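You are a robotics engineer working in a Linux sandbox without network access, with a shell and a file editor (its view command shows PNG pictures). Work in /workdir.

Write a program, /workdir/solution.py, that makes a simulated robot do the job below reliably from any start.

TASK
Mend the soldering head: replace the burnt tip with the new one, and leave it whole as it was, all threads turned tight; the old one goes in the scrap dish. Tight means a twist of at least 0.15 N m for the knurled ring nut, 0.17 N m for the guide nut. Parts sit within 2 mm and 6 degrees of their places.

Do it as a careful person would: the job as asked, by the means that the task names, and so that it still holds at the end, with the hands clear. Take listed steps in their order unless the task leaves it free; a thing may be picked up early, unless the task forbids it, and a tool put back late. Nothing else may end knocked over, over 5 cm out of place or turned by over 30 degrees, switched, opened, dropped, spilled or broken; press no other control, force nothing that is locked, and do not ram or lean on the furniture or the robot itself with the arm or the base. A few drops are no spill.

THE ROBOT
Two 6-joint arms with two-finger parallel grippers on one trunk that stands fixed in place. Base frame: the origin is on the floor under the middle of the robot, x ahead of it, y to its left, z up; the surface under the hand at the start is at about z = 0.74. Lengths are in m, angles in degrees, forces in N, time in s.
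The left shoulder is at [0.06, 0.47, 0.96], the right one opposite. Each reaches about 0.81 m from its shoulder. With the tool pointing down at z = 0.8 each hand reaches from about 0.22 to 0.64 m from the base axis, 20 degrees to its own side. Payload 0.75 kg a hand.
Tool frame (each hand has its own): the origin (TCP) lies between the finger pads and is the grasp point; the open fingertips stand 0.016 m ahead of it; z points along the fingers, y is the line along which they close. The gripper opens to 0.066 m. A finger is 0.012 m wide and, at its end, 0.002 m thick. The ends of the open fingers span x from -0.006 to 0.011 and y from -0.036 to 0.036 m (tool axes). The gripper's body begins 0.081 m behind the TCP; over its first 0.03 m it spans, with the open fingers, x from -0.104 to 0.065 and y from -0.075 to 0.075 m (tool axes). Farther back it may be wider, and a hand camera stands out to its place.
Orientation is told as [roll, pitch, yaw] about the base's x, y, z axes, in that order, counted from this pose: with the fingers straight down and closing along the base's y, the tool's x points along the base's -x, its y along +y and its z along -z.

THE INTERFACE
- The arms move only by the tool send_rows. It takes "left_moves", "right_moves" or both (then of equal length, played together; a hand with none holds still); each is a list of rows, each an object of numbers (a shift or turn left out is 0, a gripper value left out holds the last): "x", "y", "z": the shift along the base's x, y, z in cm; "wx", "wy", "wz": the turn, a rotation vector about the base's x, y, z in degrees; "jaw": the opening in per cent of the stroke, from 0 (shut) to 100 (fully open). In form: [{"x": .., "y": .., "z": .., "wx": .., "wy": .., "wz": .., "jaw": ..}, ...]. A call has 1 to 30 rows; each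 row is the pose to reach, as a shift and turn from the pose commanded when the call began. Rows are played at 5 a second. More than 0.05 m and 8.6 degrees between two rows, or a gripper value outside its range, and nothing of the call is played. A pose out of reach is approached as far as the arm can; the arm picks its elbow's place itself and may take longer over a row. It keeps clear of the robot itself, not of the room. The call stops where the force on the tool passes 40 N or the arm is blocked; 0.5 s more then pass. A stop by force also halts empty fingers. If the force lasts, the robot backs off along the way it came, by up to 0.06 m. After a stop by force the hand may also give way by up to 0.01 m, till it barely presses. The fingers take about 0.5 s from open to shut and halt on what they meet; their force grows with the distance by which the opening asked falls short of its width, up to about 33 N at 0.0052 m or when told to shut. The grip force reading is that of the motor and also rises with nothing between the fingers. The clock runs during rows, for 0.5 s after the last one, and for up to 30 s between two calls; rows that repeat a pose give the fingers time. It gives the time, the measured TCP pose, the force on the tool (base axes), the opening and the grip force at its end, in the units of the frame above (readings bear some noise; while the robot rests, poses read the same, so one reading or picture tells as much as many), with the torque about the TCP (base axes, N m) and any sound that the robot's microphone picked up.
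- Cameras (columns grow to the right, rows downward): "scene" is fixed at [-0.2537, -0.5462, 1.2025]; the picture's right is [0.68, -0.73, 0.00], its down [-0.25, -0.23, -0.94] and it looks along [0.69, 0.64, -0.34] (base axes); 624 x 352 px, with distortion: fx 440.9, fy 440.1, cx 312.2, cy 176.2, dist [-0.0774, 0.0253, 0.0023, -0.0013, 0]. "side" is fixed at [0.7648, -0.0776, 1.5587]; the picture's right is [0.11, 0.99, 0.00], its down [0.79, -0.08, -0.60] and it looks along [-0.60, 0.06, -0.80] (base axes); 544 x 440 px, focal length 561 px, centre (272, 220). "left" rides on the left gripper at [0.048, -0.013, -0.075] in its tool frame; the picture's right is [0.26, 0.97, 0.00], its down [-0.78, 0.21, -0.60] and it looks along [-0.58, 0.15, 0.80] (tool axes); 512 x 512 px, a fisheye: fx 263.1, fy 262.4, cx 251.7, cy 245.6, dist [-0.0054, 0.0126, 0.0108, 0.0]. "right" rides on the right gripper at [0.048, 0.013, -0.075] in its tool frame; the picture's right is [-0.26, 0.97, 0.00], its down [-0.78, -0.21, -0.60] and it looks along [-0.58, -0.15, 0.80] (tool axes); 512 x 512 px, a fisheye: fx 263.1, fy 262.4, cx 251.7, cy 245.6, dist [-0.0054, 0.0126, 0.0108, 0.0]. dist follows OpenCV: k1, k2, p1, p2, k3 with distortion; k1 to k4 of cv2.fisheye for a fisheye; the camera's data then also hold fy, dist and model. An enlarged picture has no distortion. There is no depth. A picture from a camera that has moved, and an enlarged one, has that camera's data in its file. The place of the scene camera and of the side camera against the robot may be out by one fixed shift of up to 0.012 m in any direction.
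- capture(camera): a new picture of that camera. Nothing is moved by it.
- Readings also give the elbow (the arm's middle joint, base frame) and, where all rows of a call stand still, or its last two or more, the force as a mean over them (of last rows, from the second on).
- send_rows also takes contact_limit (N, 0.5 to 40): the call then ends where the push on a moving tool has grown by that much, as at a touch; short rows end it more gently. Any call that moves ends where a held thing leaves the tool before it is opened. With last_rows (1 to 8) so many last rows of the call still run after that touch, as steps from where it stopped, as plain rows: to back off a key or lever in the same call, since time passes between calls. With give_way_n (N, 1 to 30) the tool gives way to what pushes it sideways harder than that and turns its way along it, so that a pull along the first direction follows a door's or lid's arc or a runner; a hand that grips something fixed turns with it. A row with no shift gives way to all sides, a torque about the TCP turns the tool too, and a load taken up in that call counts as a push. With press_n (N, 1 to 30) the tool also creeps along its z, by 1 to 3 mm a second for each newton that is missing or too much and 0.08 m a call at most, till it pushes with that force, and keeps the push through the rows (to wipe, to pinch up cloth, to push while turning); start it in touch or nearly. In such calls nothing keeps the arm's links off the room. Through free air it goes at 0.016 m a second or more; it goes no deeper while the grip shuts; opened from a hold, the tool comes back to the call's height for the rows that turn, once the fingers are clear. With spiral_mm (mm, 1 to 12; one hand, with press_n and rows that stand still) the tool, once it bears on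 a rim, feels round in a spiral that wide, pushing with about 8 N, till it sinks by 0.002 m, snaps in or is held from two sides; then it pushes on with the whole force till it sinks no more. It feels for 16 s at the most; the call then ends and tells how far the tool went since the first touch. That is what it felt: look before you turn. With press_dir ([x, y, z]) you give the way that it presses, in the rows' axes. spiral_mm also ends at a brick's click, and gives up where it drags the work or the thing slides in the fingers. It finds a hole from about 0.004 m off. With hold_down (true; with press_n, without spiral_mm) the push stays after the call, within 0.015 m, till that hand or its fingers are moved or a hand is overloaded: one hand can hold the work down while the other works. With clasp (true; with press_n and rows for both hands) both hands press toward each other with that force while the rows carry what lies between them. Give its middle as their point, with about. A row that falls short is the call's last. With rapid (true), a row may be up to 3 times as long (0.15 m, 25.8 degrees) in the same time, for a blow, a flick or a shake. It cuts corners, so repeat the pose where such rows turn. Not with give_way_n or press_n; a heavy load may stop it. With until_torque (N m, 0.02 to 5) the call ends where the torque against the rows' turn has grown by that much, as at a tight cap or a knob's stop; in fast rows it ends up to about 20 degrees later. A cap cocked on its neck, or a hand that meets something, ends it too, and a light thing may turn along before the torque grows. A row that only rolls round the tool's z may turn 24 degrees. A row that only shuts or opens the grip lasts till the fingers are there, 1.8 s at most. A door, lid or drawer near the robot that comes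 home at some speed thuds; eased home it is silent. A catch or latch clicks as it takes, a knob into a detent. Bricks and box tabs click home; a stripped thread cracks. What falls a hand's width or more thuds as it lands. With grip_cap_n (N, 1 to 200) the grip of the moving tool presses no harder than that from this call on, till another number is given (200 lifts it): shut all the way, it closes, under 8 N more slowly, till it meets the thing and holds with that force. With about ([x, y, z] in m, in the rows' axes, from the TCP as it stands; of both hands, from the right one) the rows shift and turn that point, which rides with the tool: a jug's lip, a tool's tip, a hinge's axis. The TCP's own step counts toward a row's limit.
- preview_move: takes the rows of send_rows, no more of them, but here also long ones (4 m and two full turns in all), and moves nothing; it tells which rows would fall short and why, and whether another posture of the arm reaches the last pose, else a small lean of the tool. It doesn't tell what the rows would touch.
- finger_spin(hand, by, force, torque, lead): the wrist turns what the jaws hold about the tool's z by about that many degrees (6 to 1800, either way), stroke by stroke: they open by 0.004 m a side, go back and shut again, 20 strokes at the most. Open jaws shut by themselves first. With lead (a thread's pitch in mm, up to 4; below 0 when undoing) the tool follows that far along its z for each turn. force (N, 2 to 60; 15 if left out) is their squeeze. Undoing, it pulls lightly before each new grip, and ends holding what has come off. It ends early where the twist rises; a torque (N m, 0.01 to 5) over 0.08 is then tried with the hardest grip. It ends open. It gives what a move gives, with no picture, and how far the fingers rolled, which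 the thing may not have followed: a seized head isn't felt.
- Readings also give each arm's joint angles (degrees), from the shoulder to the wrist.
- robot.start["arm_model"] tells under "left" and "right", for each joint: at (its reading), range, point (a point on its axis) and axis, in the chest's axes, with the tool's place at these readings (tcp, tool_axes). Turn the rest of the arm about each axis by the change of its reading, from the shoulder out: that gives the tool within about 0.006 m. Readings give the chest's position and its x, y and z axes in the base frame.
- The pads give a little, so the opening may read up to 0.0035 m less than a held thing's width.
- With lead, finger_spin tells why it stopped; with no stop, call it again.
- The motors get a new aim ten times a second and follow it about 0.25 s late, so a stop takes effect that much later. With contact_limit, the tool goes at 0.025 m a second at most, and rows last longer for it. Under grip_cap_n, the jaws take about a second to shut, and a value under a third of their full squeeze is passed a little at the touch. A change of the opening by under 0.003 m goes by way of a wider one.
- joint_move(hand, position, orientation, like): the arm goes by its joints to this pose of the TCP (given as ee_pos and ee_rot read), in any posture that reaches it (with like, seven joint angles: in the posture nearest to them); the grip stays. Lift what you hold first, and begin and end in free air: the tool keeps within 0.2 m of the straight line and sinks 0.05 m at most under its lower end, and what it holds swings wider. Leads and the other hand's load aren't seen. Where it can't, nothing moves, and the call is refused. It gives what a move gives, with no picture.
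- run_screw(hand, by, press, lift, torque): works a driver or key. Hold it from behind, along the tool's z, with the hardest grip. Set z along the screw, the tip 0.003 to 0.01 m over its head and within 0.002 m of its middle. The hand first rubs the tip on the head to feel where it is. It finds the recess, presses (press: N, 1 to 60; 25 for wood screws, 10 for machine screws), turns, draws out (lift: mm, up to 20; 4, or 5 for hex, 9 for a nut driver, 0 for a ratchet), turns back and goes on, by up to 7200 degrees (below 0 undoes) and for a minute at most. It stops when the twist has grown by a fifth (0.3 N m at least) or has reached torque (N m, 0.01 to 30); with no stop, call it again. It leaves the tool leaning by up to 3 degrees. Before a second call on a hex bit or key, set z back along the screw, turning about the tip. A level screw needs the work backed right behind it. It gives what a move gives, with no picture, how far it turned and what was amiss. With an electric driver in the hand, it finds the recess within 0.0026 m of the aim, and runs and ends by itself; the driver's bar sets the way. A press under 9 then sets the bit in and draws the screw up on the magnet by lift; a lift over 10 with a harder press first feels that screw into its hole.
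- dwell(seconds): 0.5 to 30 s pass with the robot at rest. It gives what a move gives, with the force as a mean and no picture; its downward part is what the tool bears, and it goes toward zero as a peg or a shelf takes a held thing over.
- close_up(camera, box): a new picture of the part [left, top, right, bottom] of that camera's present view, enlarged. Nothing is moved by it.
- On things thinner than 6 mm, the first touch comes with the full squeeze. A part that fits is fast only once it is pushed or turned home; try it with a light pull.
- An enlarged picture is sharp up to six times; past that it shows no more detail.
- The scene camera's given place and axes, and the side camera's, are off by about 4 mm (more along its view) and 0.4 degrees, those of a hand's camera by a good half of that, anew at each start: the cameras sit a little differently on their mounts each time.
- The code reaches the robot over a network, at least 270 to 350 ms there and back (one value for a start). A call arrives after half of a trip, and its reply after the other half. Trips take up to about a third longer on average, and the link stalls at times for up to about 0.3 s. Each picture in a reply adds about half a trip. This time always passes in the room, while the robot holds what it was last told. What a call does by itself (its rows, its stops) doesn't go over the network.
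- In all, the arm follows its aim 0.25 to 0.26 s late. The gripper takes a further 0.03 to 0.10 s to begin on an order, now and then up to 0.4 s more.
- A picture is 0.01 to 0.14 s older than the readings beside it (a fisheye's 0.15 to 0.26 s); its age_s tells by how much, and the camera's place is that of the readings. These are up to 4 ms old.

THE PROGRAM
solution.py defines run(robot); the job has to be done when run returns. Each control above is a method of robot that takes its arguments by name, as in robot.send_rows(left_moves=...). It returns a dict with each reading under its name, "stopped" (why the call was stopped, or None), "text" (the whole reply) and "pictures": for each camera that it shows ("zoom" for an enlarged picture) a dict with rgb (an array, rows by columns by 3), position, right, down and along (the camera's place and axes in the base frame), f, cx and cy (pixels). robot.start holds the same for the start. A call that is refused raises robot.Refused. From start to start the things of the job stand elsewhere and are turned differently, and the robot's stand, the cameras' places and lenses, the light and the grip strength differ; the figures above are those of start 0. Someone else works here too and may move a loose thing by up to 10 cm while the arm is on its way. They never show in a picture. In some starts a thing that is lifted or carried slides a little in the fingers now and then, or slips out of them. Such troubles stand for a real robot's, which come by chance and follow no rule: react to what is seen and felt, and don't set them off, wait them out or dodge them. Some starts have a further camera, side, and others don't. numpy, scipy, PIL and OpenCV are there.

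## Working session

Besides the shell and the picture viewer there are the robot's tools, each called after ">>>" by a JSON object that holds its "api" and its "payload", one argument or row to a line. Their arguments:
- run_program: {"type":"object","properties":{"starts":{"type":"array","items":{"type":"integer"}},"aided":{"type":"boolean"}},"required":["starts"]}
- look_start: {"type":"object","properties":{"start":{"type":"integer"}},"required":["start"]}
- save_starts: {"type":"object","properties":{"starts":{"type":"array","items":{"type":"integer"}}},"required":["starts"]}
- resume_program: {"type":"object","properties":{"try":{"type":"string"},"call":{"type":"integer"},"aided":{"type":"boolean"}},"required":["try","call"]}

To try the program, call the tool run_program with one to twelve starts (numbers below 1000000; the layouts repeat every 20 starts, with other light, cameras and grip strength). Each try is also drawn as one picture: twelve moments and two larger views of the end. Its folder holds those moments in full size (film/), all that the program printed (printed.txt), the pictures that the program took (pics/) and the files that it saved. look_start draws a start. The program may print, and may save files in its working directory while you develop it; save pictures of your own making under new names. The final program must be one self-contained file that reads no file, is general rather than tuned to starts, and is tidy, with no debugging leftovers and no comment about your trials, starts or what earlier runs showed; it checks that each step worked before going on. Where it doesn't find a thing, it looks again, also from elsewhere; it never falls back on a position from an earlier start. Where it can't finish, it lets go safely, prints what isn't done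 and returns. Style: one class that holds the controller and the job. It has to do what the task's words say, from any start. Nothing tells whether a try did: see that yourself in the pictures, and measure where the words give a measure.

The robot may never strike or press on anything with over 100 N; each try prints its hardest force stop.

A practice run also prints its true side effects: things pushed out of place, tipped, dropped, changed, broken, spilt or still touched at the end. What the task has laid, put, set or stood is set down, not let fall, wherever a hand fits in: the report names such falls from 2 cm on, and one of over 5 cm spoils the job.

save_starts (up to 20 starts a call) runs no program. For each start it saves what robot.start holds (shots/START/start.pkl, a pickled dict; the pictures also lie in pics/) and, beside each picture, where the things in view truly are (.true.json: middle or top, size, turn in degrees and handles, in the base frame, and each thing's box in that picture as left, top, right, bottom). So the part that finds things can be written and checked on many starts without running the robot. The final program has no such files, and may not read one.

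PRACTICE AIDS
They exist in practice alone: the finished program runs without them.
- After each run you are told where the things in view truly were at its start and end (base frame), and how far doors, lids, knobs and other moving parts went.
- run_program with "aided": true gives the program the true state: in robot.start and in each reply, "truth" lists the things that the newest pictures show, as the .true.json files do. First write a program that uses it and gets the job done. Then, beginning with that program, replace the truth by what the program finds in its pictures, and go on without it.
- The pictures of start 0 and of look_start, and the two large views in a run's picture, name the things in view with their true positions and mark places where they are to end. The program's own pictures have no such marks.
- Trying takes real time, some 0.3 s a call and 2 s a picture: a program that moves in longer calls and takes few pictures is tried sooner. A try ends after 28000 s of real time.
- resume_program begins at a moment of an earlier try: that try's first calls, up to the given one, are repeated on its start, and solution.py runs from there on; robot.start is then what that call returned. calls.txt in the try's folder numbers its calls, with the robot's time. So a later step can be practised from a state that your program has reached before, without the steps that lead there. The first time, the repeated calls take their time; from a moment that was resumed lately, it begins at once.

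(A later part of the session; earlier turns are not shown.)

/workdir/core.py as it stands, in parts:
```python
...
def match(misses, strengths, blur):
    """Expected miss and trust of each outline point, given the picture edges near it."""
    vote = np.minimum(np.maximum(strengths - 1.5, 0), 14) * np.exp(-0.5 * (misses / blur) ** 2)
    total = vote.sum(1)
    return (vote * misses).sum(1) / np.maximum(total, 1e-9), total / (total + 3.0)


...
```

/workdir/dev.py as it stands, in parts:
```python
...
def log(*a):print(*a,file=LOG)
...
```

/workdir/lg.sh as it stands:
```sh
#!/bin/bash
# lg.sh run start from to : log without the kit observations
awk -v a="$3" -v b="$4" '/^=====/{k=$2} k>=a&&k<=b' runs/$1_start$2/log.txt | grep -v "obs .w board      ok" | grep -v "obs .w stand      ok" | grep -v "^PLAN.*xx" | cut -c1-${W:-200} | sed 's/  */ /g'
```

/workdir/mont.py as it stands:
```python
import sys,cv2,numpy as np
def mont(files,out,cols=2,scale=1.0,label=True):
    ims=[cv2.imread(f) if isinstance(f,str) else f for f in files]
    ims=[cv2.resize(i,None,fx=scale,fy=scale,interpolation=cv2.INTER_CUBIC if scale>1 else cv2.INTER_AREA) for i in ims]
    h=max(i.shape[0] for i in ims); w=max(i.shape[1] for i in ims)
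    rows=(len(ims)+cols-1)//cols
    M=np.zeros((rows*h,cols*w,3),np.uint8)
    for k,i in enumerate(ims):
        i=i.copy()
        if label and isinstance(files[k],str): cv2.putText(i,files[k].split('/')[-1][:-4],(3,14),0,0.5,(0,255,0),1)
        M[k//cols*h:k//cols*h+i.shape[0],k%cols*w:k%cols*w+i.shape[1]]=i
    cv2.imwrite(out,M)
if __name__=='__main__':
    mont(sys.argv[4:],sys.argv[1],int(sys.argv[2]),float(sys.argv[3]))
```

```bash
cd /workdir; W=220 ./lg.sh 036 111 1 2 | head -90; ls runs/036_start111 | head -80
```

```text
===== 1 unscrew the guide nut
PLAN turn guide nut left lean 5.0 hd 55
 7 sweep l tcp [ -0.64 -69.39 942.98] z [ 6.45 -7.36] hd -125.4 gap 66.0 F [ 4.2 -5. 1.7] M [ 0.09 0. -0.01] q [ 49. 49. 36. -2. 86. -79.] g 0.2
 9 glide l tcp [ -0.8 -69.56 896.78] z [ 3.76 -4.36] hd -125.1 gap 32.0 F [-4.1 6.1 -0.9] M [-0.01 -0.07 -0.01] q [ 49. 54. 35. -1. 87. -79.] g 0.1
 miss [-0.26 -0.08 0.18]
 11 obs lz guide nut ok ag 0.65 n 447 sur 2.2 [ 0.12 -0.3 0.71 0.36 -0.09 0. ] 0.1s [ -0.67 -70.25 865.03] z [0. 0.] yaw -0.4 TRUE[11] [ 0. -70. 865.] yaw -90.0 tilt 0
 11 settle 1.5 calls 0 [ 0.51 0.35 -2.56 -0.07 -0.16 -0.29] -> [ 0.51 0.35 -2.56 -0.07 -0.16 -0.29]
 12 glide l tcp [ -1.38 -68.8 883.64] z [ 3.29 -3.95] hd -125.6 gap 32.0 F [-6.1 8.1 -1.4] M [-0.05 -0.12 0.02] q [ 49. 55. 36. -1. 86. -79.] g 0.1
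 miss [ 0.21 -0.72 -4.67]
 16 settle 0.6 calls 4 [ 0.21 -0.72 -4.67 0.16 0.03 0.15] -> [-0.4 -0.37 -1.73 -0.14 0.14 0.15]
 21 obs lz guide nut ok ag 0.67 n 456 sur 1.8 [ 0.14 -0.12 0.6 0.46 -0.02 0.04] 0.1s [ -0.91 -70.4 866.72] z [0. 0.] yaw -0.2 TRUE[21] [ 0. -71. 866.] yaw 15.0 tilt 0
 21 settle 0.7 calls 0 [-0.35 0.23 1.06 0.08 0.48 0.13] -> [-0.35 0.23 1.06 0.08 0.48 0.13]
 25 obs lz guide nut ok ag 0.67 n 453 sur 1.4 [-0.05 0.03 0.19 0.42 -0.07 -0.02] 0.1s [ -1.18 -70.7 868.05] z [0. 0.] yaw -0.2 TRUE[25] [ 0. -71. 867.] yaw 86.0 tilt 0
 27 settle 0.7 calls 2 [ 0.19 -0.22 2. -0.09 0.16 0.1 ] -> [-0.18 -0.3 0.18 -0.11 0.08 0.09]
 31 obs lz guide nut ok ag 0.65 n 457 sur 1.6 [-0.04 -0.03 0.29 0.47 -0.09 -0.01] 0.1s [ -2.64 -71.14 869.46] z [0. 0.] yaw -0.8 TRUE[31] [ -2. -71. 869.] yaw 158.0 tilt 0
 31 settle 0.7 calls 0 [-0.22 0.16 0.79 0.13 0.04 -0.46] -> [-0.22 0.16 0.79 0.13 0.04 -0.46]
 34 obs lw stand NO ag 0.13 n 242 sur 3.7 [ 0.3 -1.69 -0.01 -0.03 -0.01 -2.33] 0.1s
 35 obs lz guide nut ok ag 0.64 n 454 sur 1.4 [ 0.09 -0.17 -0.4 0.34 -0.08 0.03] 0.1s [ -6.67 -75.8 870.37] z [0. 0.] yaw 0.1 TRUE[35] [ -6. -76. 870.] yaw 152.0 tilt 0
 38 settle 0.7 calls 3 [-1.75 -3.03 1.88 0.01 -0.22 0.46] -> [-0.61 0.17 -0.06 0.14 0. -0.02]
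 42 obs lz guide nut ok ag 0.65 n 455 sur 1.7 [ 0.01 -0.06 0.52 0.46 -0.15 -0. ] 0.1s [ -7.1 -75.98 871.5 ] z [0. 0.] yaw 0.0 TRUE[42] [ -6. -76. 871.] yaw -153.0 tilt 0
 45 settle 0.7 calls 3 [-0.22 0.13 -2.57 0.23 0.25 -0.47] -> [-0.38 0.35 1.6 -0.15 0.14 -0.07]
 48 obs lz guide nut NO ag 0.06 n 461 sur 3.8 [ 0.91 0.2 1.19 -0.03 0.12 0.27] 0.1s [ -9.05 -76.26 871.08] z [0. 0.] yaw -0.8 TRUE[48] [-10. -74. 873.] yaw 39.0 tilt 31
 51 settle 0.7 calls 3 [-1.78 -1.63 2.1 -0.4 0.26 -1.15] -> [-0.12 -0.26 1.93 -0.15 -0.04 0.01]
MARK 2 52 t 153.1 wall 06:08:35
===== 2 take off the guide nut
TAKES guide nut 17 0.2s
PLAN guide nut left lean 10 tool 10 side 0
 53 glide l tcp [-11.61 -74.37 933.87] z [ 4.86 -5.87] hd -126.1 gap 32.2 F [-0.3 0.9 -2.7] M [-0.17 -0.1 0.01] q [ 50. 51. 34. -1. 89. -79.] g 0.1
 miss [ 1.95 -0.47 8.62]
 54 sweep l tcp [ -9.89 -74.65 937.79] z [ 4.57 -8.45] hd -60.7 gap 32.2 F [ 1.1 -1.7 -1.4] M [-0.08 -0.1 -0.01] q [ 50. 49. 38. 1. 86. -14.] g 0.0
 56 glide l tcp [ -8.37 -74.06 902.07] z [ 5.09 -8.56] hd -60.7 gap 32.2 F [ 3.8 -4.7 -0.4] M [-0.03 -0.1 0.02] q [ 50. 48. 45. 0. 78. -14.] g 0.0
 miss [-1.3 -0.88 0.81]
 58 obs lz guide nut NO ag 0.38 n 444 sur 4.2 [-1.37 -0.01 -0.4 0.09 -0.37 -0.07] 0.1s [ -8.83 -76.2 871. ] z [0. 0.] yaw -60.6 TRUE[58] [-10. -74. 873.] yaw 40.0 tilt 28
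!!!!! TROUBLE 58 Trouble('the guide nut is not where it was') ['<lambda>:1617', 'shelve:1454', 'carry:1432', 'take:1779', 'take:1310', 'reach_round:1295']
FIND 58 guide nut
 59 glide l tcp [ -9.46 -74.17 943.09] z [ 4.87 -8.59] hd -60.5 gap 32.2 F [-5.2 6.5 -2.8] M [-0.07 -0.13 -0.02] q [ 50. 49. 37. 1. 86. -14.] g 0.1
 miss [ 0.84 -0.15 -1.02]
 60 sweep l tcp [-10.36 -75.05 944.88] z [ 5.85 -7.02] hd -49.7 gap 32.2 F [-0.1 -0.2 0. ] M [ 0. 0.01 -0.02] q [50. 50. 35. -1. 88. -2.] g 0.0
 61 gap l tcp [ -9.38 -75.72 948.59] z [ 6.24 -7.21] hd -49.7 gap 66.0 F [ 3. -4.6 3.7] M [0.08 0.16 0.04] q [50. 50. 34. -2. 88. -2.] g 0.1
 63 obs lz guide nut NO ag 0.48 n 376 sur 4.9 [-1.04 2.61 -1.42 -6.61 -6.99 -0.03] 0.1s [ -8.72 -76.23 871. ] z [0. 0.] yaw -0.6 TRUE[63] [-10. -74. 873.] yaw 40.0 tilt 28
search 4.4s 0.36/38[ 44. -107. 753.] t44 0.24/38[ 44. -102. 753.] t44 0.15/10[-14. -23. 774.] t90 0.00/0[-10. -17. 774.] t90
search 4.6s 0.48/38[ -60. -227. 753.] t45 0.45/46[ -57. -224. 757.] t45 0.41/47[ -58. -225. 757.] t45 0.39/39[ -56. -228. 753.] t44
search 4.2s 0.59/34[-68. -17. 761.] t90 0.57/34[-68. -21. 761.] t90 0.37/41[ -70. -131. 753.] t44 0.40/11[-122. -22. 752.] t90
search 2.7s 0.20/44[ 62. -17. 762.] t89 0.20/42[ 61. -17. 761.] t89 0.19/44[ 61. -18. 762.] t89 0.14/42[ 61. -24. 762.] t89
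search 4.1s 0.61/34[-49. 18. 774.] t90 0.60/28[-48. 13. 774.] t90 0.59/28[-49. 17. 774.] t90 0.57/26[-67. 17. 774.] t90
 69 obs lz guide nut NO ag 0.46 n 101 sur 1.2 [ 0.47 1.03 0.15 -1.7 -1.45 0. ] 0.1s [-55.61 18.35 774.13] z [-57.07 5.16] yaw 173.4 TRUE[69] [-10. -74. 873.] yaw 40.0 tilt 28
 70 obs lz guide nut NO ag 0.45 n 91 sur 1.0 [0.84 0.32 0.42 1.59 0.71 0.03] 0.1s [-55.44 12.88 774.08] z [-57.29 1.21] yaw 179.0 TRUE[70] [-10. -74. 873.] yaw 40.0 tilt 28
 71 obs lz guide nut NO ag 0.47 n 77 sur 0.8 [ 0.53 0. 0.33 -0.08 -2.17 0.03] 0.1s [-55.52 17.32 774.07] z [-57.3 0.01] yaw 179.5 TRUE[71] [-10. -74. 873.] yaw 40.0 tilt 28
search 4.0s 0.50/30[ -71. -136. 752.] t44 0.40/30[ -70. -147. 760.] t90 0.40/27[ -70. -138. 752.] t44 0.39/29[ -70. -147. 760.] t90
search 2.6s 0.39/19[ 54. -201. 760.] t90 0.31/34[ 71. -195. 760.] t90 0.20/40[ 76. -199. 760.] t91 0.18/36[ 60. -209. 760.] t90
search 3.0s 0.62/47[-68. 13. 761.] t91 0.56/45[-68. 15. 761.] t91 0.49/38[-68. 2. 761.] t91 0.33/12[-80. 41. 753.] t44
search 2.1s 0.27/25[111. 103. 761.] t90 0.24/25[110. 104. 761.] t90 0.20/27[111. 71. 761.] t90 0.20/24[109. 95. 760.] t90
 77 sweep r tcp [ -38.57 -216.88 940.9 ] z [-0.08 -0.14] hd 44.3 gap 66.0 F [-3. -1.1 -2.9] M [ 0.09 -0.16 -0.01] q [44. 28. 72. 2. 81. -1.] g 0.1
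 78 gap r tcp [ -38.47 -216.88 941.09] z [-0.16 -0.07] hd 44.3 gap 66.0 F [-1.7 -1.7 -2.1] M [ 0.05 -0.15 0. ] q [44. 28. 72. 2. 81. -1.] g 0.1
 80 obs rz guide nut NO ag 0.18 n 159 sur 2.0 [-0.89 -0.23 -2.38 -0.49 -2.19 0.02] 0.1s [ -8.64 -76.29 871. ] z [0. 0.] yaw -0.5 TRUE[80] [-10. -74. 873.] yaw 40.0 tilt 28
search 4.7s 0.31/51[ -74. -274. 761.] t90 0.31/51[ -74. -274. 761.] t90 0.31/50[ -33. -274. 760.] t90 0.30/44[ -38. -251. 761.] t90
search 4.2s 0.45/28[ -70. -275. 752.] t90 0.42/27[ -44. -293. 752.] t90 0.40/27[ -83. -275. 752.] t90 0.38/28[ -91. -293. 752.] t90
 83 obs rz guide nut NO ag 0.44 n 111 sur 2.7 [-0.29 0.09 -1.43 -0.09 -7.77 -0.01] 0.1s [ -70.19 -281.91 752.28] z [ 0.08 -57.3 ] yaw -87.0 TRUE[83] [-10. -74. 873.] yaw 40.0 tilt 28
 84 obs rz guide nut NO ag 0.23 n 106 sur 2.9 [-0.17 -0.6 0.51 -3.63 6.72 0.02] 0.1s [ -43.21 -286.31 752.31] z [ 8.26 56.7 ] yaw -100.6 TRUE[84] [-10. -74. 873.] yaw 40.0 tilt 28
 85 obs rz guide nut NO ag 0.44 n 105 sur 2.7 [-0.17 -0.02 -1.39 0.78 -7.66 0. ] 0.1s [ -83.1 -281.89 752.3 ] z [ 0.94 -57.29] yaw -91.2 TRUE[85] [-10. -74. 873.] yaw 40.0 tilt 28
search 4.2s 0.38/21[-189. -254. 745.] t44 0.32/23[-189. -250. 745.] t44 0.25/53[-104. -275. 745.] t44 0.27/27[-193. -253. 753.] t90
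search 4.7s 0.47/83[ 45. -202. 753.] t44 0.44/85[ 45. -201. 753.] t44 0.43/83[ 45. -203. 753.] t44 0.39/55[ 41. -198. 761.] t90
search 4.3s 0.46/58[ -24. -136. 765.] t90 0.49/40[-19. -99. 753.] t44 0.44/59[ -42. -136. 765.] t90 0.41/60[ -23. -137. 765.] t90
search 3.5s 0.26/45[-105. -293. 752.] t91 0.22/59[-103. -277. 745.] t44 0.24/44[-102. -276. 752.] t90 0.23/44[-103. -275. 752.] t90
search 4.5s 0.32/46[ 18. -276. 752.] t90 0.32/41[ 81. -295. 752.] t90 0.30/44[ 30. -293. 752.] t90 0.29/46[ 23. -295. 752.] t90
search 4.3s 0.48/29[-221. -140. 753.] t90 0.46/26[-221. -130. 752.] t90 0.29/42[-201. -144. 745.] t44 0.30/29[-199. -131. 752.] t90
 92 obs rz guide nut NO ag 0.47 n 35 sur 0.2 [ 0.17 0.25 0.09 -0.11 0.14 0.01] 0.1s [-224.89 -145.97 752.52] z [-32.8 -46.98] yaw -125.6 TRUE[92] [-10. -74. 873.] yaw 40.0 tilt 28
 93 obs rz guide nut NO ag 0.49 n 40 sur 0.5 [ 0.13 0.11 0.04 1.01 0.09 -0. ] 0.1s [-225.27 -135.76 752.46] z [-30.95 -48.22] yaw 60.2 TRUE[93] [-10. -74. 873.] yaw 40.0 tilt 28
search 4.8s 0.36/65[ 30. -99. 753.] t45 0.36/64[ 34. -96. 753.] t44 0.36/61[ 32. -98. 753.] t44 0.35/52[138. -37. 746.] t44
 96 sweep l tcp [-40.92 64.47 943. ] z [ 0.29 -0.19] hd -42.1 gap 66.0 F [ 0.2 -0.2 -0.8] M [0.05 0.11 0.03] q [42. 25. 78. -1. 78. -3.] g 0.1
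 97 gap l tcp [-40.72 64.38 943.1 ] z [ 0.29 -0.19] hd -42.1 gap 66.0 F [-0.3 0.1 -1.2] M [0.02 0.08 0.02] q [42. 25. 78. -1. 79. -3.] g 0.1
 99 obs lz guide nut NO ag 0.47 n 61 sur 1.1 [-0.31 0.08 -1.03 -1.19 -2. -0.01] 0.1s [ -8.68 -76.46 871. ] z [0. 0.] yaw -0.6 TRUE[99] [-10. -74. 873.] yaw 40.0 tilt 28
search 4.5s 0.46/50[-78. 122. 761.] t90 0.45/51[-78. 103. 761.] t90 0.43/50[-79. 122. 761.] t90 0.37/49[-40. 122. 760.] t90
 101 obs lz guide nut NO ag 0.37 n 105 sur 0.5 [-0.39 -0.01 -0.22 -0.19 1.3 0.07] 0.1s [-77.85 115. 760.6 ] z [ -0.27 -57.3 ] yaw 89.2 TRUE[101] [-10. -74. 873.] yaw 40.0 tilt 28
 102 obs lz guide nut NO ag 0.34 n 104 sur 0.4 [-0.35 -0.02 0.17 -0.15 -0.92 -0.06] 0.1s [-77.88 110.05 760.6 ] z [ 0.1 57.3] yaw 86.7 TRUE[102] [-10. -74. 873.] yaw 40.0 tilt 28
 103 obs lz guide nut NO ag 0.35 n 103 sur 1.6 [ 0.04 0.21 -0.36 3.18 0.74 -0.04] 0.1s [-78.12 114.79 760.47] z [ 4.91 -57.09] yaw 97.2 TRUE[103] [-10. -74. 873.] yaw 40.0 tilt 28
search 3.9s 0.31/57[-47. 3. 774.] t90 0.31/56[-67. -25. 774.] t90 0.00/0[ 16. -57. 774.] t90 0.00/0[ 16. -57. 774.] t90
search 4.4s 0.40/25[-199. 83. 753.] t89 0.39/29[-199. 64. 752.] t90 0.37/25[-200. 91. 752.] t89 0.33/27[-202. 82. 745.] t44
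 106 obs lz guide nut NO ag 0.56 n 20 sur 0.5 [-0.05 -0.05 0.39 -0.54 -1.16 -0.01] 0.1s [-198.75 75.51 752.61] z [ -0.33 -57.3 ] yaw -90.1 TRUE[106] [-10. -74. 873.] yaw 40.0 tilt 28
search 4.8s 0.58/53[138. 69. 745.] t45 0.45/54[139. 36. 748.] t46 0.38/55[129. 70. 745.] t44 0.35/52[136. 9. 745.] t44
search 4.5s 0.22/28[-96. 211. 763.] t90 0.22/29[-96. 232. 760.] t90 0.20/29[-98. 231. 761.] t90 0.16/25[-100. 199. 763.] t90
search 4.5s 0.52/32[-220. -35. 753.] t90 0.31/27[-198. -5. 752.] t90 0.29/28[-198. -32. 752.] t90 0.30/24[-220. -25. 753.] t90
 110 obs lz guide nut NO ag 0.51 n 38 sur 0.2 [-0.02 0.06 0.08 -0.37 -0.04 0. ] 0.1s [-224.35 -29.74 752.58] z [-34.83 45.5 ] yaw -53.5 TRUE[110] [-10. -74. 873.] yaw 40.0 tilt 28
search 4.9s 0.34/60[137. 2. 745.] t44 0.33/60[138. -8. 745.] t44 0.32/59[138. -12. 745.] t44 0.32/58[139. -28. 746.] t44
search 3.7s 0.23/36[-113. 224. 752.] t90 0.22/41[-122. 170. 753.] t90 0.22/37[-122. 211. 752.] t90 0.23/34[-123. 220. 752.] t90
search 4.9s 0.61/39[130. 152. 745.] t44 0.60/38[130. 155. 745.] t44 0.62/35[130. 149. 745.] t44 0.60/34[131. 149. 744.] t44
 114 sweep l tcp [-122.38 -77.28 938.79] z [-0.06 0.14] hd -59.2 gap 66.0 F [ 0.9 -0.6 -0.8] M [-0.02 0.06 0.02] q [60. 39. 55. -1. 88. -2.] g 0.1
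 115 gap l tcp [-122.18 -77.38 938.99] z [0.08 0.1 ] hd -59.2 gap 66.0 F [ 0.8 -0.6 -1.1] M [0.04 0.06 0.02] q [60. 39. 55. -2. 88. -2.] g 0.0
 117 obs lz guide nut NO ag 0.00 n 0 sur 0.0 [ 0. -0. 0. 0. 0. 0.] 0.0s [ -8.8 -76.44 871. ] z [0. 0.] yaw -0.5 TRUE[117] [-10. -74. 873.] yaw 40.0 tilt 28
search 4.9s 0.53/38[ -64. -135. 752.] t44 0.45/35[ -67. -136. 753.] t44 0.39/46[-65. -85. 753.] t44 0.34/49[-182. -63. 753.] t90
calls.txt
d0001_lz.jpg
d0001_rw.jpg
d0002_rz.jpg
d0008_lw.jpg
d0010_lw.jpg
d0011_lz.jpg
d0020_lw.jpg
d0021_lz.jpg
d0024_lw.jpg
d0025_lz.jpg
d0030_lw.jpg
d0031_lz.jpg
d0034_lw.jpg
d0035_lz.jpg
d0041_lw.jpg
d0042_lz.jpg
d0047_lw.jpg
d0048_lz.jpg
d0055_lw.jpg
d0057_lw.jpg
d0058_lz.jpg
d0062_lw.jpg
d0063_lz.jpg
d0064_lz.jpg
d0065_lz.jpg
d0066_lz.jpg
d0067_lz.jpg
d0068_lz.jpg
d0069_lz.jpg
d0070_lz.jpg
d0071_lz.jpg
d0072_lz.jpg
d0073_lz.jpg
d0074_lz.jpg
d0075_lz.jpg
d0079_rw.jpg
d0080_rz.jpg
d0081_rz.jpg
d0082_rz.jpg
d0083_rz.jpg
d0084_rz.jpg
d0085_rz.jpg
d0086_rz.jpg
d0087_rz.jpg
d0088_rz.jpg
d0089_rz.jpg
d0090_rz.jpg
d0091_rz.jpg
d0092_rz.jpg
d0093_rz.jpg
d0094_rz.jpg
d0098_lw.jpg
d0099_lz.jpg
d0100_lz.jpg
d0101_lz.jpg
d0102_lz.jpg
d0103_lz.jpg
d0104_lz.jpg
d0105_lz.jpg
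d0106_lz.jpg
d0107_lz.jpg
d0108_lz.jpg
d0109_lz.jpg
d0110_lz.jpg
d0111_lz.jpg
d0112_lz.jpg
d0113_lz.jpg
d0116_lw.jpg
d0117_lz.jpg
d0118_lz.jpg
d0119_lz.jpg
d0120_lz.jpg
d0121_lz.jpg
d0122_lz.jpg
d0123_lz.jpg
d0124_lz.jpg
d0125_lz.jpg
d0126_lz.jpg
d0127_lz.jpg
```

```bash
cd /workdir; grep -h "^PLAN" runs/036_start*/log.txt | sed 's/\[.*\]//' | sort | uniq -c | sort -k2 | head -100
```

```text
      3 PLAN burnt tip left lean 15 tool 15 side 0
      2 PLAN burnt tip left lean 25 tool 25 side 0
      2 PLAN burnt tip left lean 35 tool 35 side -0
      4 PLAN burnt tip right lean 35 tool 35 side 0
      5 PLAN guide nut left lean 0 tool 0 side -0
     14 PLAN guide nut left lean 0 tool 0 side 0
      1 PLAN guide nut left lean 10 tool 10 side 0
      1 PLAN guide nut left lean 3 tool 3 side -0
      1 PLAN guide nut left lean 3 tool 3 side 0
      1 PLAN new tip left lean 0 tool 0 side 0
      1 PLAN new tip left lean 10 tool 10 side 0
      1 PLAN new tip left lean 6 tool 6 side 0
      1 PLAN new tip right lean 15 tool 15 side 0
      1 PLAN new tip right lean 20 tool 20 side 0
      4 PLAN new tip right lean 25 tool 25 side 0
      1 PLAN new tip right lean 6 tool 6 side 0
     32 PLAN put board  tilt 0 tool 0
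      2 PLAN put board  tilt 0 tool 1
      6 PLAN put board  tilt 0 tool 25
      1 PLAN put board  tilt 0 tool 3
      5 PLAN put scrap dish  tilt 60 tool 25
      1 PLAN put scrap dish  tilt 60 tool 26
      7 PLAN put scrap dish  tilt 60 tool 35
      1 PLAN put scrap dish  tilt 60 tool 44
      2 PLAN put scrap dish  tilt 60 tool 45
     27 PLAN put stand  tilt 0 tool 0
      3 PLAN put stand  tilt 0 tool 1
      1 PLAN put stand  tilt 0 tool 10
      1 PLAN put stand  tilt 0 tool 15
      1 PLAN put stand  tilt 0 tool 20
      4 PLAN put stand  tilt 0 tool 25
      1 PLAN put stand  tilt 0 tool 3
      1 PLAN put stand  tilt 0 tool 5
      1 PLAN put stand  tilt 0 tool 6
      8 PLAN sleeve left lean 0 tool 0 side -0
     16 PLAN sleeve left lean 0 tool 0 side 0
      9 PLAN turn guide nut left lean 0.0 hd 125
     10 PLAN turn guide nut left lean 0.0 hd 55
      1 PLAN turn guide nut left lean 5.0 hd 55
      1 PLAN turn guide nut right lean 0.0 hd -125
      1 PLAN turn guide nut right lean 0.0 hd -55
      2 PLAN turn ring nut left lean 0.0 hd -120
      8 PLAN turn ring nut left lean 0.0 hd -150
      8 PLAN turn ring nut left lean 0.0 hd 30
      3 PLAN turn ring nut left lean 0.0 hd 60
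      1 PLAN wire guide left lean 0 tool 0 side -0
     19 PLAN wire guide left lean 0 tool 0 side 0
      1 PLAN wire guide left lean 0 tool 1 side 0
```

```bash
cd /workdir; R=runs/036_start111; python mont.py v/a.png 3 0.8 $R/d0025_lz.jpg $R/d0031_lz.jpg $R/d0035_lz.jpg $R/d0042_lz.jpg $R/d0048_lz.jpg $R/d0058_lz.jpg; sed -n 15,52p $R/calls.txt | cut -c1-200
```

```text
15 28.5 s send_rows
16 29.7 s send_rows
17 33.2 s send_rows
18 41.4 s send_rows
19 50.4 s send_rows
20 50.8 s capture
21 51.5 s close_up
22 60.5 s send_rows
23 68.9 s send_rows
24 69.3 s capture
25 70.1 s close_up
26 72.1 s send_rows
27 73.7 s send_rows
28 81.8 s send_rows
29 90.5 s send_rows
30 90.9 s capture
31 91.6 s close_up
32 100.3 s send_rows
33 109.0 s send_rows
34 109.3 s capture
35 110.2 s close_up
36 112.3 s send_rows
37 114.0 s send_rows
38 115.7 s send_rows
39 124.0 s send_rows
40 132.3 s send_rows
41 132.7 s capture
42 133.3 s close_up
43 135.3 s send_rows
44 137.0 s send_rows
45 138.1 s send_rows
46 146.2 s send_rows
47 146.6 s capture
48 147.3 s close_up
49 149.4 s send_rows
50 150.6 s send_rows
51 151.7 s send_rows
52 153.1 s dwell
```

View /workdir/v/a.png

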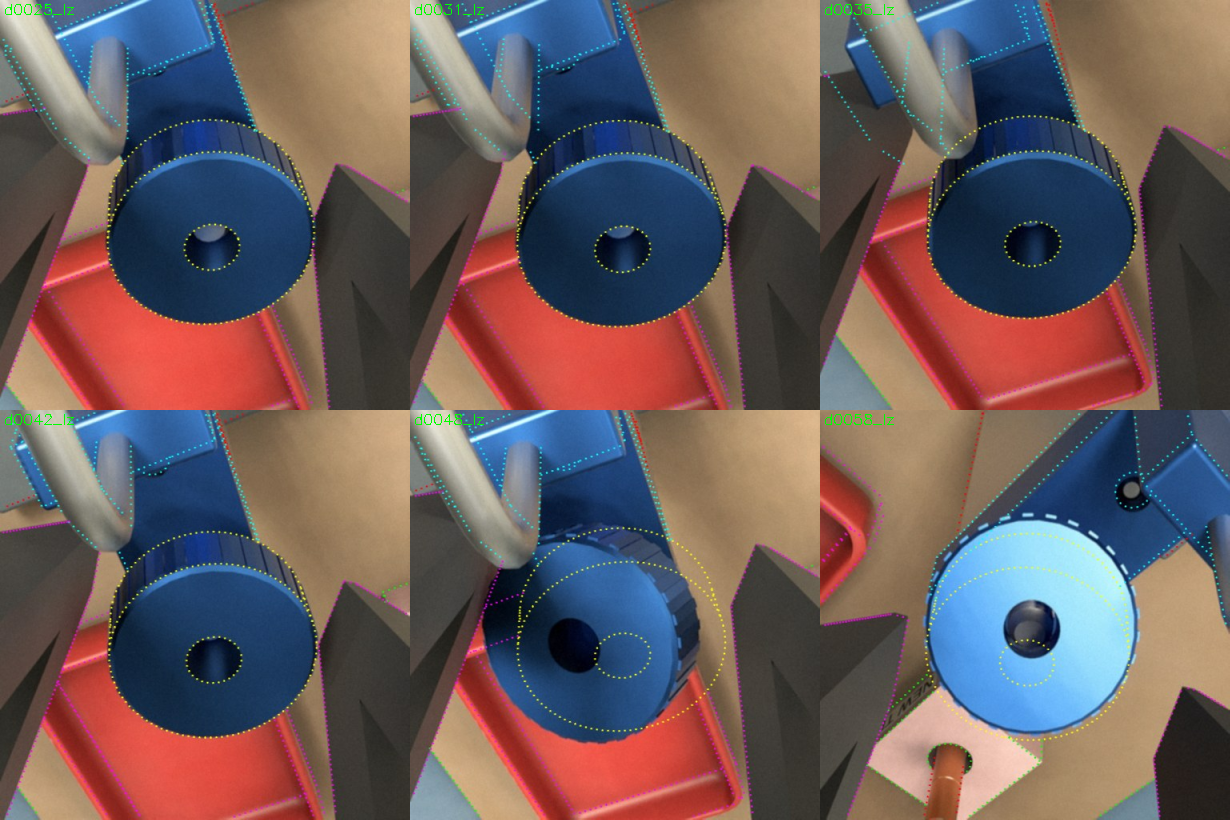

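```bash
cd /workdir; cat > t28.py <<'E'
import glob,re,collections,numpy as np
D=collections.defaultdict(list)
for f in sorted(glob.glob('runs/03[346]_*/log.txt')):
    held=False;last=None
    for l in open(f):
        if l.startswith('PLAN put'):held=True
        if ' gap ' in l[:12] or 'TROUBLE' in l:held=False
        m=re.match(r'\s*(\d+) obs .z (.{10}) (ok |NO ) ag (\S+) n (\d+) sur (\S+)',l)
        if m and held:D[m[2]].append((float(m[4]),int(m[5]),float(m[6]),m[3],f[5:17],m[1]))
for k,v in D.items():
    a=np.array([x[0] for x in v]);n=np.array([x[1] for x in v])
    print(k,len(v),'ag pct',np.percentile(a,[0,2,10,50,90]).round(2),'n',np.percentile(n,[0,2,10,50,90]))
    for x in sorted(v)[:8]:print('    ',x)
    print('   few',[x for x in sorted(v,key=lambda x:x[1])[:8]])
E
python t28.py; W=220 ./lg.sh 036 115 6 6 | head -50
```

```text
wire guide 99 ag pct [0.21 0.32 0.38 0.65 0.72] n [448.   508.44 533.2  671.   698.2 ]
     (0.21, 649, 2.4, 'NO ', '034_start89/', '383')
     (0.25, 448, 3.0, 'NO ', '034_start89/', '480')
     (0.32, 495, 2.0, 'NO ', '034_start89/', '481')
     (0.34, 541, 1.9, 'NO ', '034_start89/', '457')
     (0.34, 541, 2.8, 'NO ', '034_start89/', '425')
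     (0.36, 541, 1.9, 'NO ', '034_start89/', '442')
     (0.36, 616, 2.8, 'NO ', '034_start89/', '365')
     (0.38, 529, 3.0, 'NO ', '034_start89/', '426')
   few [(0.25, 448, 3.0, 'NO ', '034_start89/', '480'), (0.32, 495, 2.0, 'NO ', '034_start89/', '481'), (0.44, 509, 1.8, 'NO ', '033_start66/', '358'), (0.46, 518, 3.4, 'ok ', '033_start66/', '351'), (0.71, 520, 2.3, 'ok ', '034_start82/', '319'), (0.44, 522, 4.2, 'NO ', '034_start82/', '318'), (0.4, 526, 2.9, 'NO ', '034_start89/', '441'), (0.66, 527, 3.4, 'ok ', '033_start60/', '353')]
sleeve     98 ag pct [0.16 0.46 0.54 0.72 0.77] n [193.   225.76 249.   256.   262.  ]
     (0.16, 245, 4.6, 'NO ', '034_start83/', '574')
     (0.46, 226, 2.3, 'ok ', '034_start86/', '250')
     (0.46, 235, 0.9, 'NO ', '036_start103', '187')
     (0.46, 237, 2.7, 'NO ', '036_start103', '186')
     (0.47, 236, 0.7, 'ok ', '036_start103', '188')
     (0.51, 256, 0.5, 'ok ', '036_start116', '156')
     (0.52, 251, 0.8, 'ok ', '036_start116', '152')
     (0.52, 251, 1.0, 'NO ', '036_start116', '151')
   few [(0.73, 193, 6.1, 'ok ', '034_start83/', '575'), (0.61, 222, 1.0, 'ok ', '034_start91/', '279'), (0.46, 226, 2.3, 'ok ', '034_start86/', '250'), (0.46, 235, 0.9, 'NO ', '036_start103', '187'), (0.47, 236, 0.7, 'ok ', '036_start103', '188'), (0.46, 237, 2.7, 'NO ', '036_start103', '186'), (0.16, 245, 4.6, 'NO ', '034_start83/', '574'), (0.55, 247, 0.8, 'ok ', '033_start67/', '166')]
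burnt tip  91 ag pct [0.08 0.11 0.2  0.71 0.76] n [ 24.  24.  26.  77. 204.]
     (0.08, 77, 1.2, 'NO ', '036_start115', '224')
     (0.09, 94, 2.2, 'NO ', '036_start115', '223')
     (0.12, 97, 2.2, 'NO ', '036_start115', '222')
     (0.13, 204, 3.1, 'NO ', '036_start115', '244')
     (0.15, 84, 3.0, 'NO ', '036_start115', '219')
     (0.16, 35, 2.2, 'NO ', '036_start115', '234')
     (0.16, 138, 1.5, 'NO ', '036_start115', '193')
     (0.19, 217, 4.5, 'NO ', '036_start115', '212')
   few [(0.73, 24, 0.9, 'NO ', '033_start67/', '223'), (0.75, 24, 0.3, 'NO ', '033_start67/', '224'), (0.74, 24, 0.4, 'NO ', '033_start67/', '230'), (0.75, 25, 1.1, 'ok ', '034_start86/', '188'), (0.67, 25, 1.6, 'NO ', '036_start102', '175'), (0.64, 25, 0.3, 'NO ', '036_start115', '188'), (0.72, 26, 0.3, 'ok ', '033_start67/', '231'), (0.8, 26, 1.2, 'ok ', '034_start83/', '218')]
new tip    40 ag pct [0.65 0.67 0.71 0.76 0.78] n [ 95.    95.78  99.9  126.5  140.  ]
     (0.65, 134, 0.7, 'ok ', '036_start109', '225')
     (0.67, 135, 1.8, 'ok ', '036_start109', '222')
     (0.69, 100, 2.0, 'ok ', '036_start107', '211')
     (0.69, 136, 2.3, 'ok ', '034_start96/', '202')
     (0.71, 155, 1.0, 'ok ', '034_start91/', '245')
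     (0.72, 129, 1.3, 'ok ', '034_start81/', '234')
     (0.72, 149, 1.5, 'ok ', '034_start89/', '249')
     (0.73, 99, 0.8, 'ok ', '036_start107', '214')
   few [(0.75, 95, 1.2, 'ok ', '033_start63/', '222'), (0.76, 96, 0.3, 'ok ', '036_start103', '278'), (0.75, 96, 0.1, 'ok ', '036_start103', '281'), (0.73, 99, 0.8, 'ok ', '036_start107', '214'), (0.79, 100, 0.4, 'ok ', '034_start83/', '242'), (0.69, 100, 2.0, 'ok ', '036_start107', '211'), (0.76, 105, 1.4, 'ok ', '033_start66/', '246'), (0.77, 106, 1.1, 'ok ', '034_start94/', '217')]
guide nut  74 ag pct [0.57 0.57 0.61 0.67 0.71] n [276.   320.32 393.   423.   433.  ]
     (0.57, 276, 1.4, 'ok ', '034_start94/', '451')
     (0.57, 393, 2.1, 'ok ', '034_start84/', '594')
     (0.58, 428, 0.6, 'ok ', '036_start115', '66')
     (0.6, 428, 0.5, 'ok ', '036_start105', '359')
     (0.6, 429, 0.3, 'ok ', '036_start116', '390')
     (0.6, 429, 1.1, 'ok ', '036_start116', '387')
     (0.6, 433, 0.5, 'ok ', '036_start112', '379')
     (0.61, 399, 2.6, 'ok ', '033_start78/', '374')
   few [(0.57, 276, 1.4, 'ok ', '034_start94/', '451'), (0.65, 278, 2.7, 'ok ', '034_start94/', '361'), (0.7, 370, 3.2, 'ok ', '034_start88/', '58'), (0.7, 386, 0.6, 'ok ', '034_start81/', '82'), (0.7, 386, 0.9, 'ok ', '036_start102', '343'), (0.67, 386, 0.2, 'ok ', '036_start102', '346'), (0.65, 392, 0.3, 'ok ', '036_start107', '357'), (0.57, 393, 2.1, 'ok ', '034_start84/', '594')]
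ring nut   2 ag pct [0.5  0.5  0.5  0.5  0.51] n [415.   415.02 415.1  415.5  415.9 ]
     (0.5, 415, 2.8, 'ok ', '034_start84/', '447')
     (0.51, 416, 0.2, 'ok ', '034_start84/', '452')
   few [(0.5, 415, 2.8, 'ok ', '034_start84/', '447'), (0.51, 416, 0.2, 'ok ', '034_start84/', '452')]
===== 6 scrap the burnt tip
TAKES burnt tip 14 0.1s
PLAN burnt tip left lean 25 tool 25 side 0
 172 glide l tcp [-54.39 193.12 941.62] z [ 0.05 -0.34] hd -15.5 gap 26.4 F [ 2.3 -0.8 1.1] M [ 0.04 0.12 -0.01] q [ 16. -6. 120. 1. 67. -0.] g 0.0
 miss [ 0.3 -0.49 -0.88]
 173 sweep l tcp [ -1.04 -9.42 940.28] z [-7.42 23.1 ] hd -72.9 gap 26.4 F [ 0.9 -1.2 0.5] M [0. 0.05 0.01] q [ 45. 36. 62. -12. 105. -30.] g 0.0
 175 glide l tcp [ -0.79 -8.92 914.72] z [-7.22 22.98] hd -72.7 gap 25.1 F [-0.7 0.6 0.1] M [-0.07 -0.01 0.01] q [ 45. 37. 66. -11. 101. -29.] g 0.1
 miss [0.6 0.1 0.27]
 177 obs lz burnt tip ok ag 0.55 n 42 sur 0.4 [ 0.05 0.06 -0.04 0.05 -0.06 -0. ] 0.0s [ -1.94 -3.06 862. ] z [0. 0.] yaw -72.6 TRUE[177] [ -2. -3. 862.] yaw -86.0 tilt 0
 177 settle 1.5 calls 0 [ 0.24 0.42 -2.77 0.23 -0.03 0.06] -> [ 0.24 0.42 -2.77 0.23 -0.03 0.06]
 178 glide l tcp [ -0.95 -8.39 873.17] z [-7.36 23.02] hd -72.6 gap 17.2 F [ 2.9 -2.6 -0.2] M [0.04 0.06 0.07] q [ 45. 40. 70. -11. 95. -27.] g 0.1
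 miss [ 0.85 -0.48 0.81]
 180 settle 0.6 calls 2 [ 0.85 -0.48 0.81 0.09 -0.09 -0.12] -> [0.11 0.26 1.3 0.25 0.05 0.23]
 181 gap l tcp [ -0.04 -9.31 872.41] z [-7.01 22.84] hd -72.8 gap 7.9 F [-0.1 -0.3 1.5] M [0.1 0.2 0.04] q [ 45. 40. 70. -11. 94. -27.] g 32.7
 182 glide l tcp [ -0.67 -8.96 879.1 ] z [-7.28 23.05] hd -72.7 gap 7.9 F [-1.1 1.9 -1.9] M [-0.11 -0.16 -0.05] q [ 45. 39. 69. -11. 96. -28.] g 33.2
 miss [ 0.68 -0.39 5.28]
 183 glide l tcp [ -0.27 -10.52 900.47] z [-7.44 23.1 ] hd -72.6 gap 7.9 F [ 2.3 -2.3 -1.3] M [-0.02 -0.11 -0.05] q [ 45. 38. 66. -11. 99. -28.] g 33.0
 miss [0.31 1.16 5.31]
PLAN put scrap dish [ 15.56 -15.56 7.28] tilt 60 tool 35
 184 glide l tcp [ -1.23 -10.41 972.95] z [-7.67 23.06] hd -72.7 gap 7.9 F [ 2.5 -2.7 0.1] M [0.13 0.07 0.02] q [ 45. 36. 57. -12. 111. -31.] g 32.8
 miss [ 1. -0.11 1.22]
 185 sweep l tcp [ -40.56 -181.08 963.77] z [31.57 -9.67] hd -17.2 gap 7.9 F [ 1.6 -3.1 -1.1] M [ 0.02 -0.05 -0.05] q [ 65. 24. 82. -32. 55. 61.] g 32.9
 187 obs lz burnt tip NO ag 0.65 n 26 sur 0.5 [ 0.23 0.1 0.14 0.19 0.22 -0.03] 0.1s [ -34.58 -182.92 953. ] z [-47.28 14.71] yaw -16.9 TRUE[187] [ -35. -182. 954.] yaw -42.0 tilt 60
 188 obs lz burnt tip NO ag 0.64 n 25 sur 0.3 [ 0.24 0.16 -0.48 0.16 0.3 -0.05] 0.1s [ -34.58 -182.92 953.1 ] z [-47.28 14.71] yaw -16.9 TRUE[188] [ -35. -182. 954.] yaw -42.0 tilt 60
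 189 obs lz burnt tip NO ag 0.36 n 31 sur 3.0 [-18.03 0.58 -5.37 1.44 7.23 -0.22] 0.1s [ -34.58 -182.92 953.1 ] z [-47.28 14.7 ] yaw -16.9 TRUE[189] [ -35. -182. 954.] yaw -42.0 tilt 60
!!!!! TROUBLE 189 Trouble('the burnt tip is not seen in the fingers') ['<lambda>:1621', 'scrap:1480', 'carry:1441', 'put:1781', 'put:1399', 'look_at:1353', 'see_load:1346']
PLAN put scrap dish [ 15.56 -15.56 7.28] tilt 60 tool 35
 190 sweep l tcp [ -41.29 -180.25 963.47] z [31.48 -9.36] hd -17.3 gap 7.9 F [ 0.3 -0.9 -1.4] M [-0.06 0.05 -0.01] q [ 65. 24. 82. -32. 55. 61.] g 33.0
 192 obs lz burnt tip NO ag 0.40 n 32 sur 3.0 [-17.78 0.5 -6.79 1.36 7.67 -0.16] 0.1s [ -35.23 -182.03 953.09] z [-47.27 14.45] yaw -17.3 TRUE[192] [ -36. -181. 954.] yaw -42.0 tilt 59
 193 obs lz burnt tip NO ag 0.16 n 138 sur 1.5 [-3.38 0.4 8.54 0.54 30.03 -0.14] 0.1s [ -35.22 -182.04 953.11] z [-47.27 14.46] yaw -17.3 TRUE[193] [ -36. -182. 954.] yaw -42.0 tilt 59
 194 obs lz burnt tip NO ag 0.40 n 31 sur 2.2 [-17.9 0.2 -4.89 1.99 7.01 -0.04] 0.1s [ -35.22 -182.05 953.22] z [-47.28 14.47] yaw -17.2 TRUE[194] [ -36. -182. 954.] yaw -42.0 tilt 59
!!!!! TROUBLE 194 Trouble('the burnt tip is not seen in the fingers') ['<lambda>:1621', 'scrap:1480', 'carry:1441', 'put:1781', 'put:1399', 'look_at:1353', 'see_load:1346']
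PLAN put scrap dish [ 15.56 -15.56 7.28] tilt 60 tool 35
 195 sweep l tcp [ -40.78 -181.11 965.6 ] z [31.53 -9.68] hd -16.8 gap 7.9 F [ 0.7 -1.3 0.1] M [0.13 0.06 0.07] q [ 65. 24. 81. -32. 55. 62.] g 32.9
 197 obs lz burnt tip NO ag 0.43 n 29 sur 2.4 [-18.77 0.72 -5.13 1.9 6.79 -0.28] 0.1s [ -34.81 -182.94 954.64] z [-47.33 14.5 ] yaw -16.4 TRUE[197] [ -35. -183. 955.] yaw -42.0 tilt 60
 198 obs lz burnt tip NO ag 0.22 n 159 sur 3.7 [ 7.47 -1.5 0.91 0.81 106.95 0.85] 0.1s [ -34.81 -182.95 954.64] z [-47.33 14.51] yaw -16.4 TRUE[198] [ -35. -183. 955.] yaw -42.0 tilt 60
 199 obs lz burnt tip NO ag 0.31 n 268 sur 5.9 [13.79 2.02 34.74 -9.92 98.8 -1.26] 0.1s [ -34.91 -182.97 954.64] z [-47.33 14.51] yaw -16.4 TRUE[199] [ -35. -183. 955.] yaw -42.0 tilt 60
!!!!! TROUBLE 199 Trouble('the burnt tip is not seen in the fingers') ['<lambda>:1621', 'scrap:1480', 'carry:1441', 'put:1781', 'put:1399', 'look_at:1353', 'see_load:1346']
PLAN put scrap dish [ 15.56 -15.56 7.28] tilt 60 tool 35
 200 sweep l tcp [ -41.26 -181.22 965.67] z [31.53 -9.71] hd -17.0 gap 7.9 F [-1.1 0.5 -1.1] M [0.02 0.06 0.04] q [ 65. 24. 81. -32. 55. 62.] g 33.0
 202 obs lz burnt tip NO ag 0.32 n 265 sur 6.2 [ 13.48 2.42 33.12 -10.3 98.79 -1.48] 0.1s [ -35.61 -183.33 954.92] z [-47.29 14.67] yaw -16.7 TRUE[202] [ -36. -183. 956.] yaw -42.0 tilt 60
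 203 obs lz burnt tip NO ag 0.47 n 271 sur 6.8 [ 15.11 1.57 41.19 -14.42 97.99 -1.23] 0.1s [ -35.61 -183.34 954.92] z [-47.3 14.67] yaw -16.7 TRUE[203] [ -36. -183. 956.] yaw -42.0 tilt 60
 204 obs lz burnt tip NO ag 0.29 n 269 sur 5.6 [ 14.1 2.13 36.6 -10.97 98.65 -1.4 ] 0.1s [ -35.6 -183.45 955.04] z [-47.3 14.68] yaw -16.7 TRUE[204] [ -36. -183. 956.] yaw -42.0 tilt 60
!!!!! TROUBLE 204 Trouble('the burnt tip is not seen in the fingers') ['<lambda>:1621', 'scrap:1480', 'carry:1441', 'put:1781', 'put:1399', 'look_at:1353', 'see_load:1346']
PLAN put scrap dish [ 15.56 -15.56 7.28] tilt 60 tool 35
 205 sweep l tcp [ -40.95 -181.22 966.11] z [31.6 -9.75] hd -17.0 gap 7.9 F [ 0.3 -0.1 -1.3] M [-0.18 0.02 -0.09] q [ 65. 24. 82. -32. 55. 62.] g 32.7
 207 obs lz burnt tip NO ag 0.47 n 272 sur 6.3 [ 15.04 1.5 41.24 -14.4 98.12 -1.22] 0.1s [ -35.35 -183.3 955.27] z [-47.34 14.63] yaw -16.7 TRUE[207] [ -36. -183. 956.] yaw -42.0 tilt 60
 208 obs lz burnt tip NO ag 0.47 n 273 sur 6.0 [ 14.92 1.55 40.62 -14.48 98.11 -1.28] 0.1s [ -35.35 -183.29 955.37] z [-47.35 14.62] yaw -16.7 TRUE[208] [ -36. -183. 956.] yaw -42.0 tilt 60
 209 obs lz burnt tip NO ag 0.19 n 233 sur 4.4 [ 10.53 0.39 12.82 -12.42 98.55 -0.55] 0.1s [ -35.35 -183.28 955.37] z [-47.35 14.62] yaw -16.7 TRUE[209] [ -36. -183. 956.] yaw -42.0 tilt 60
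!!!!! TROUBLE 209 Trouble('the burnt tip is not seen in the fingers') ['<lambda>:1621', 'scrap:1480', 'carry:1441', 'put:1781', 'put:1399', 'look_at:1353', 'see_load:1346']
```

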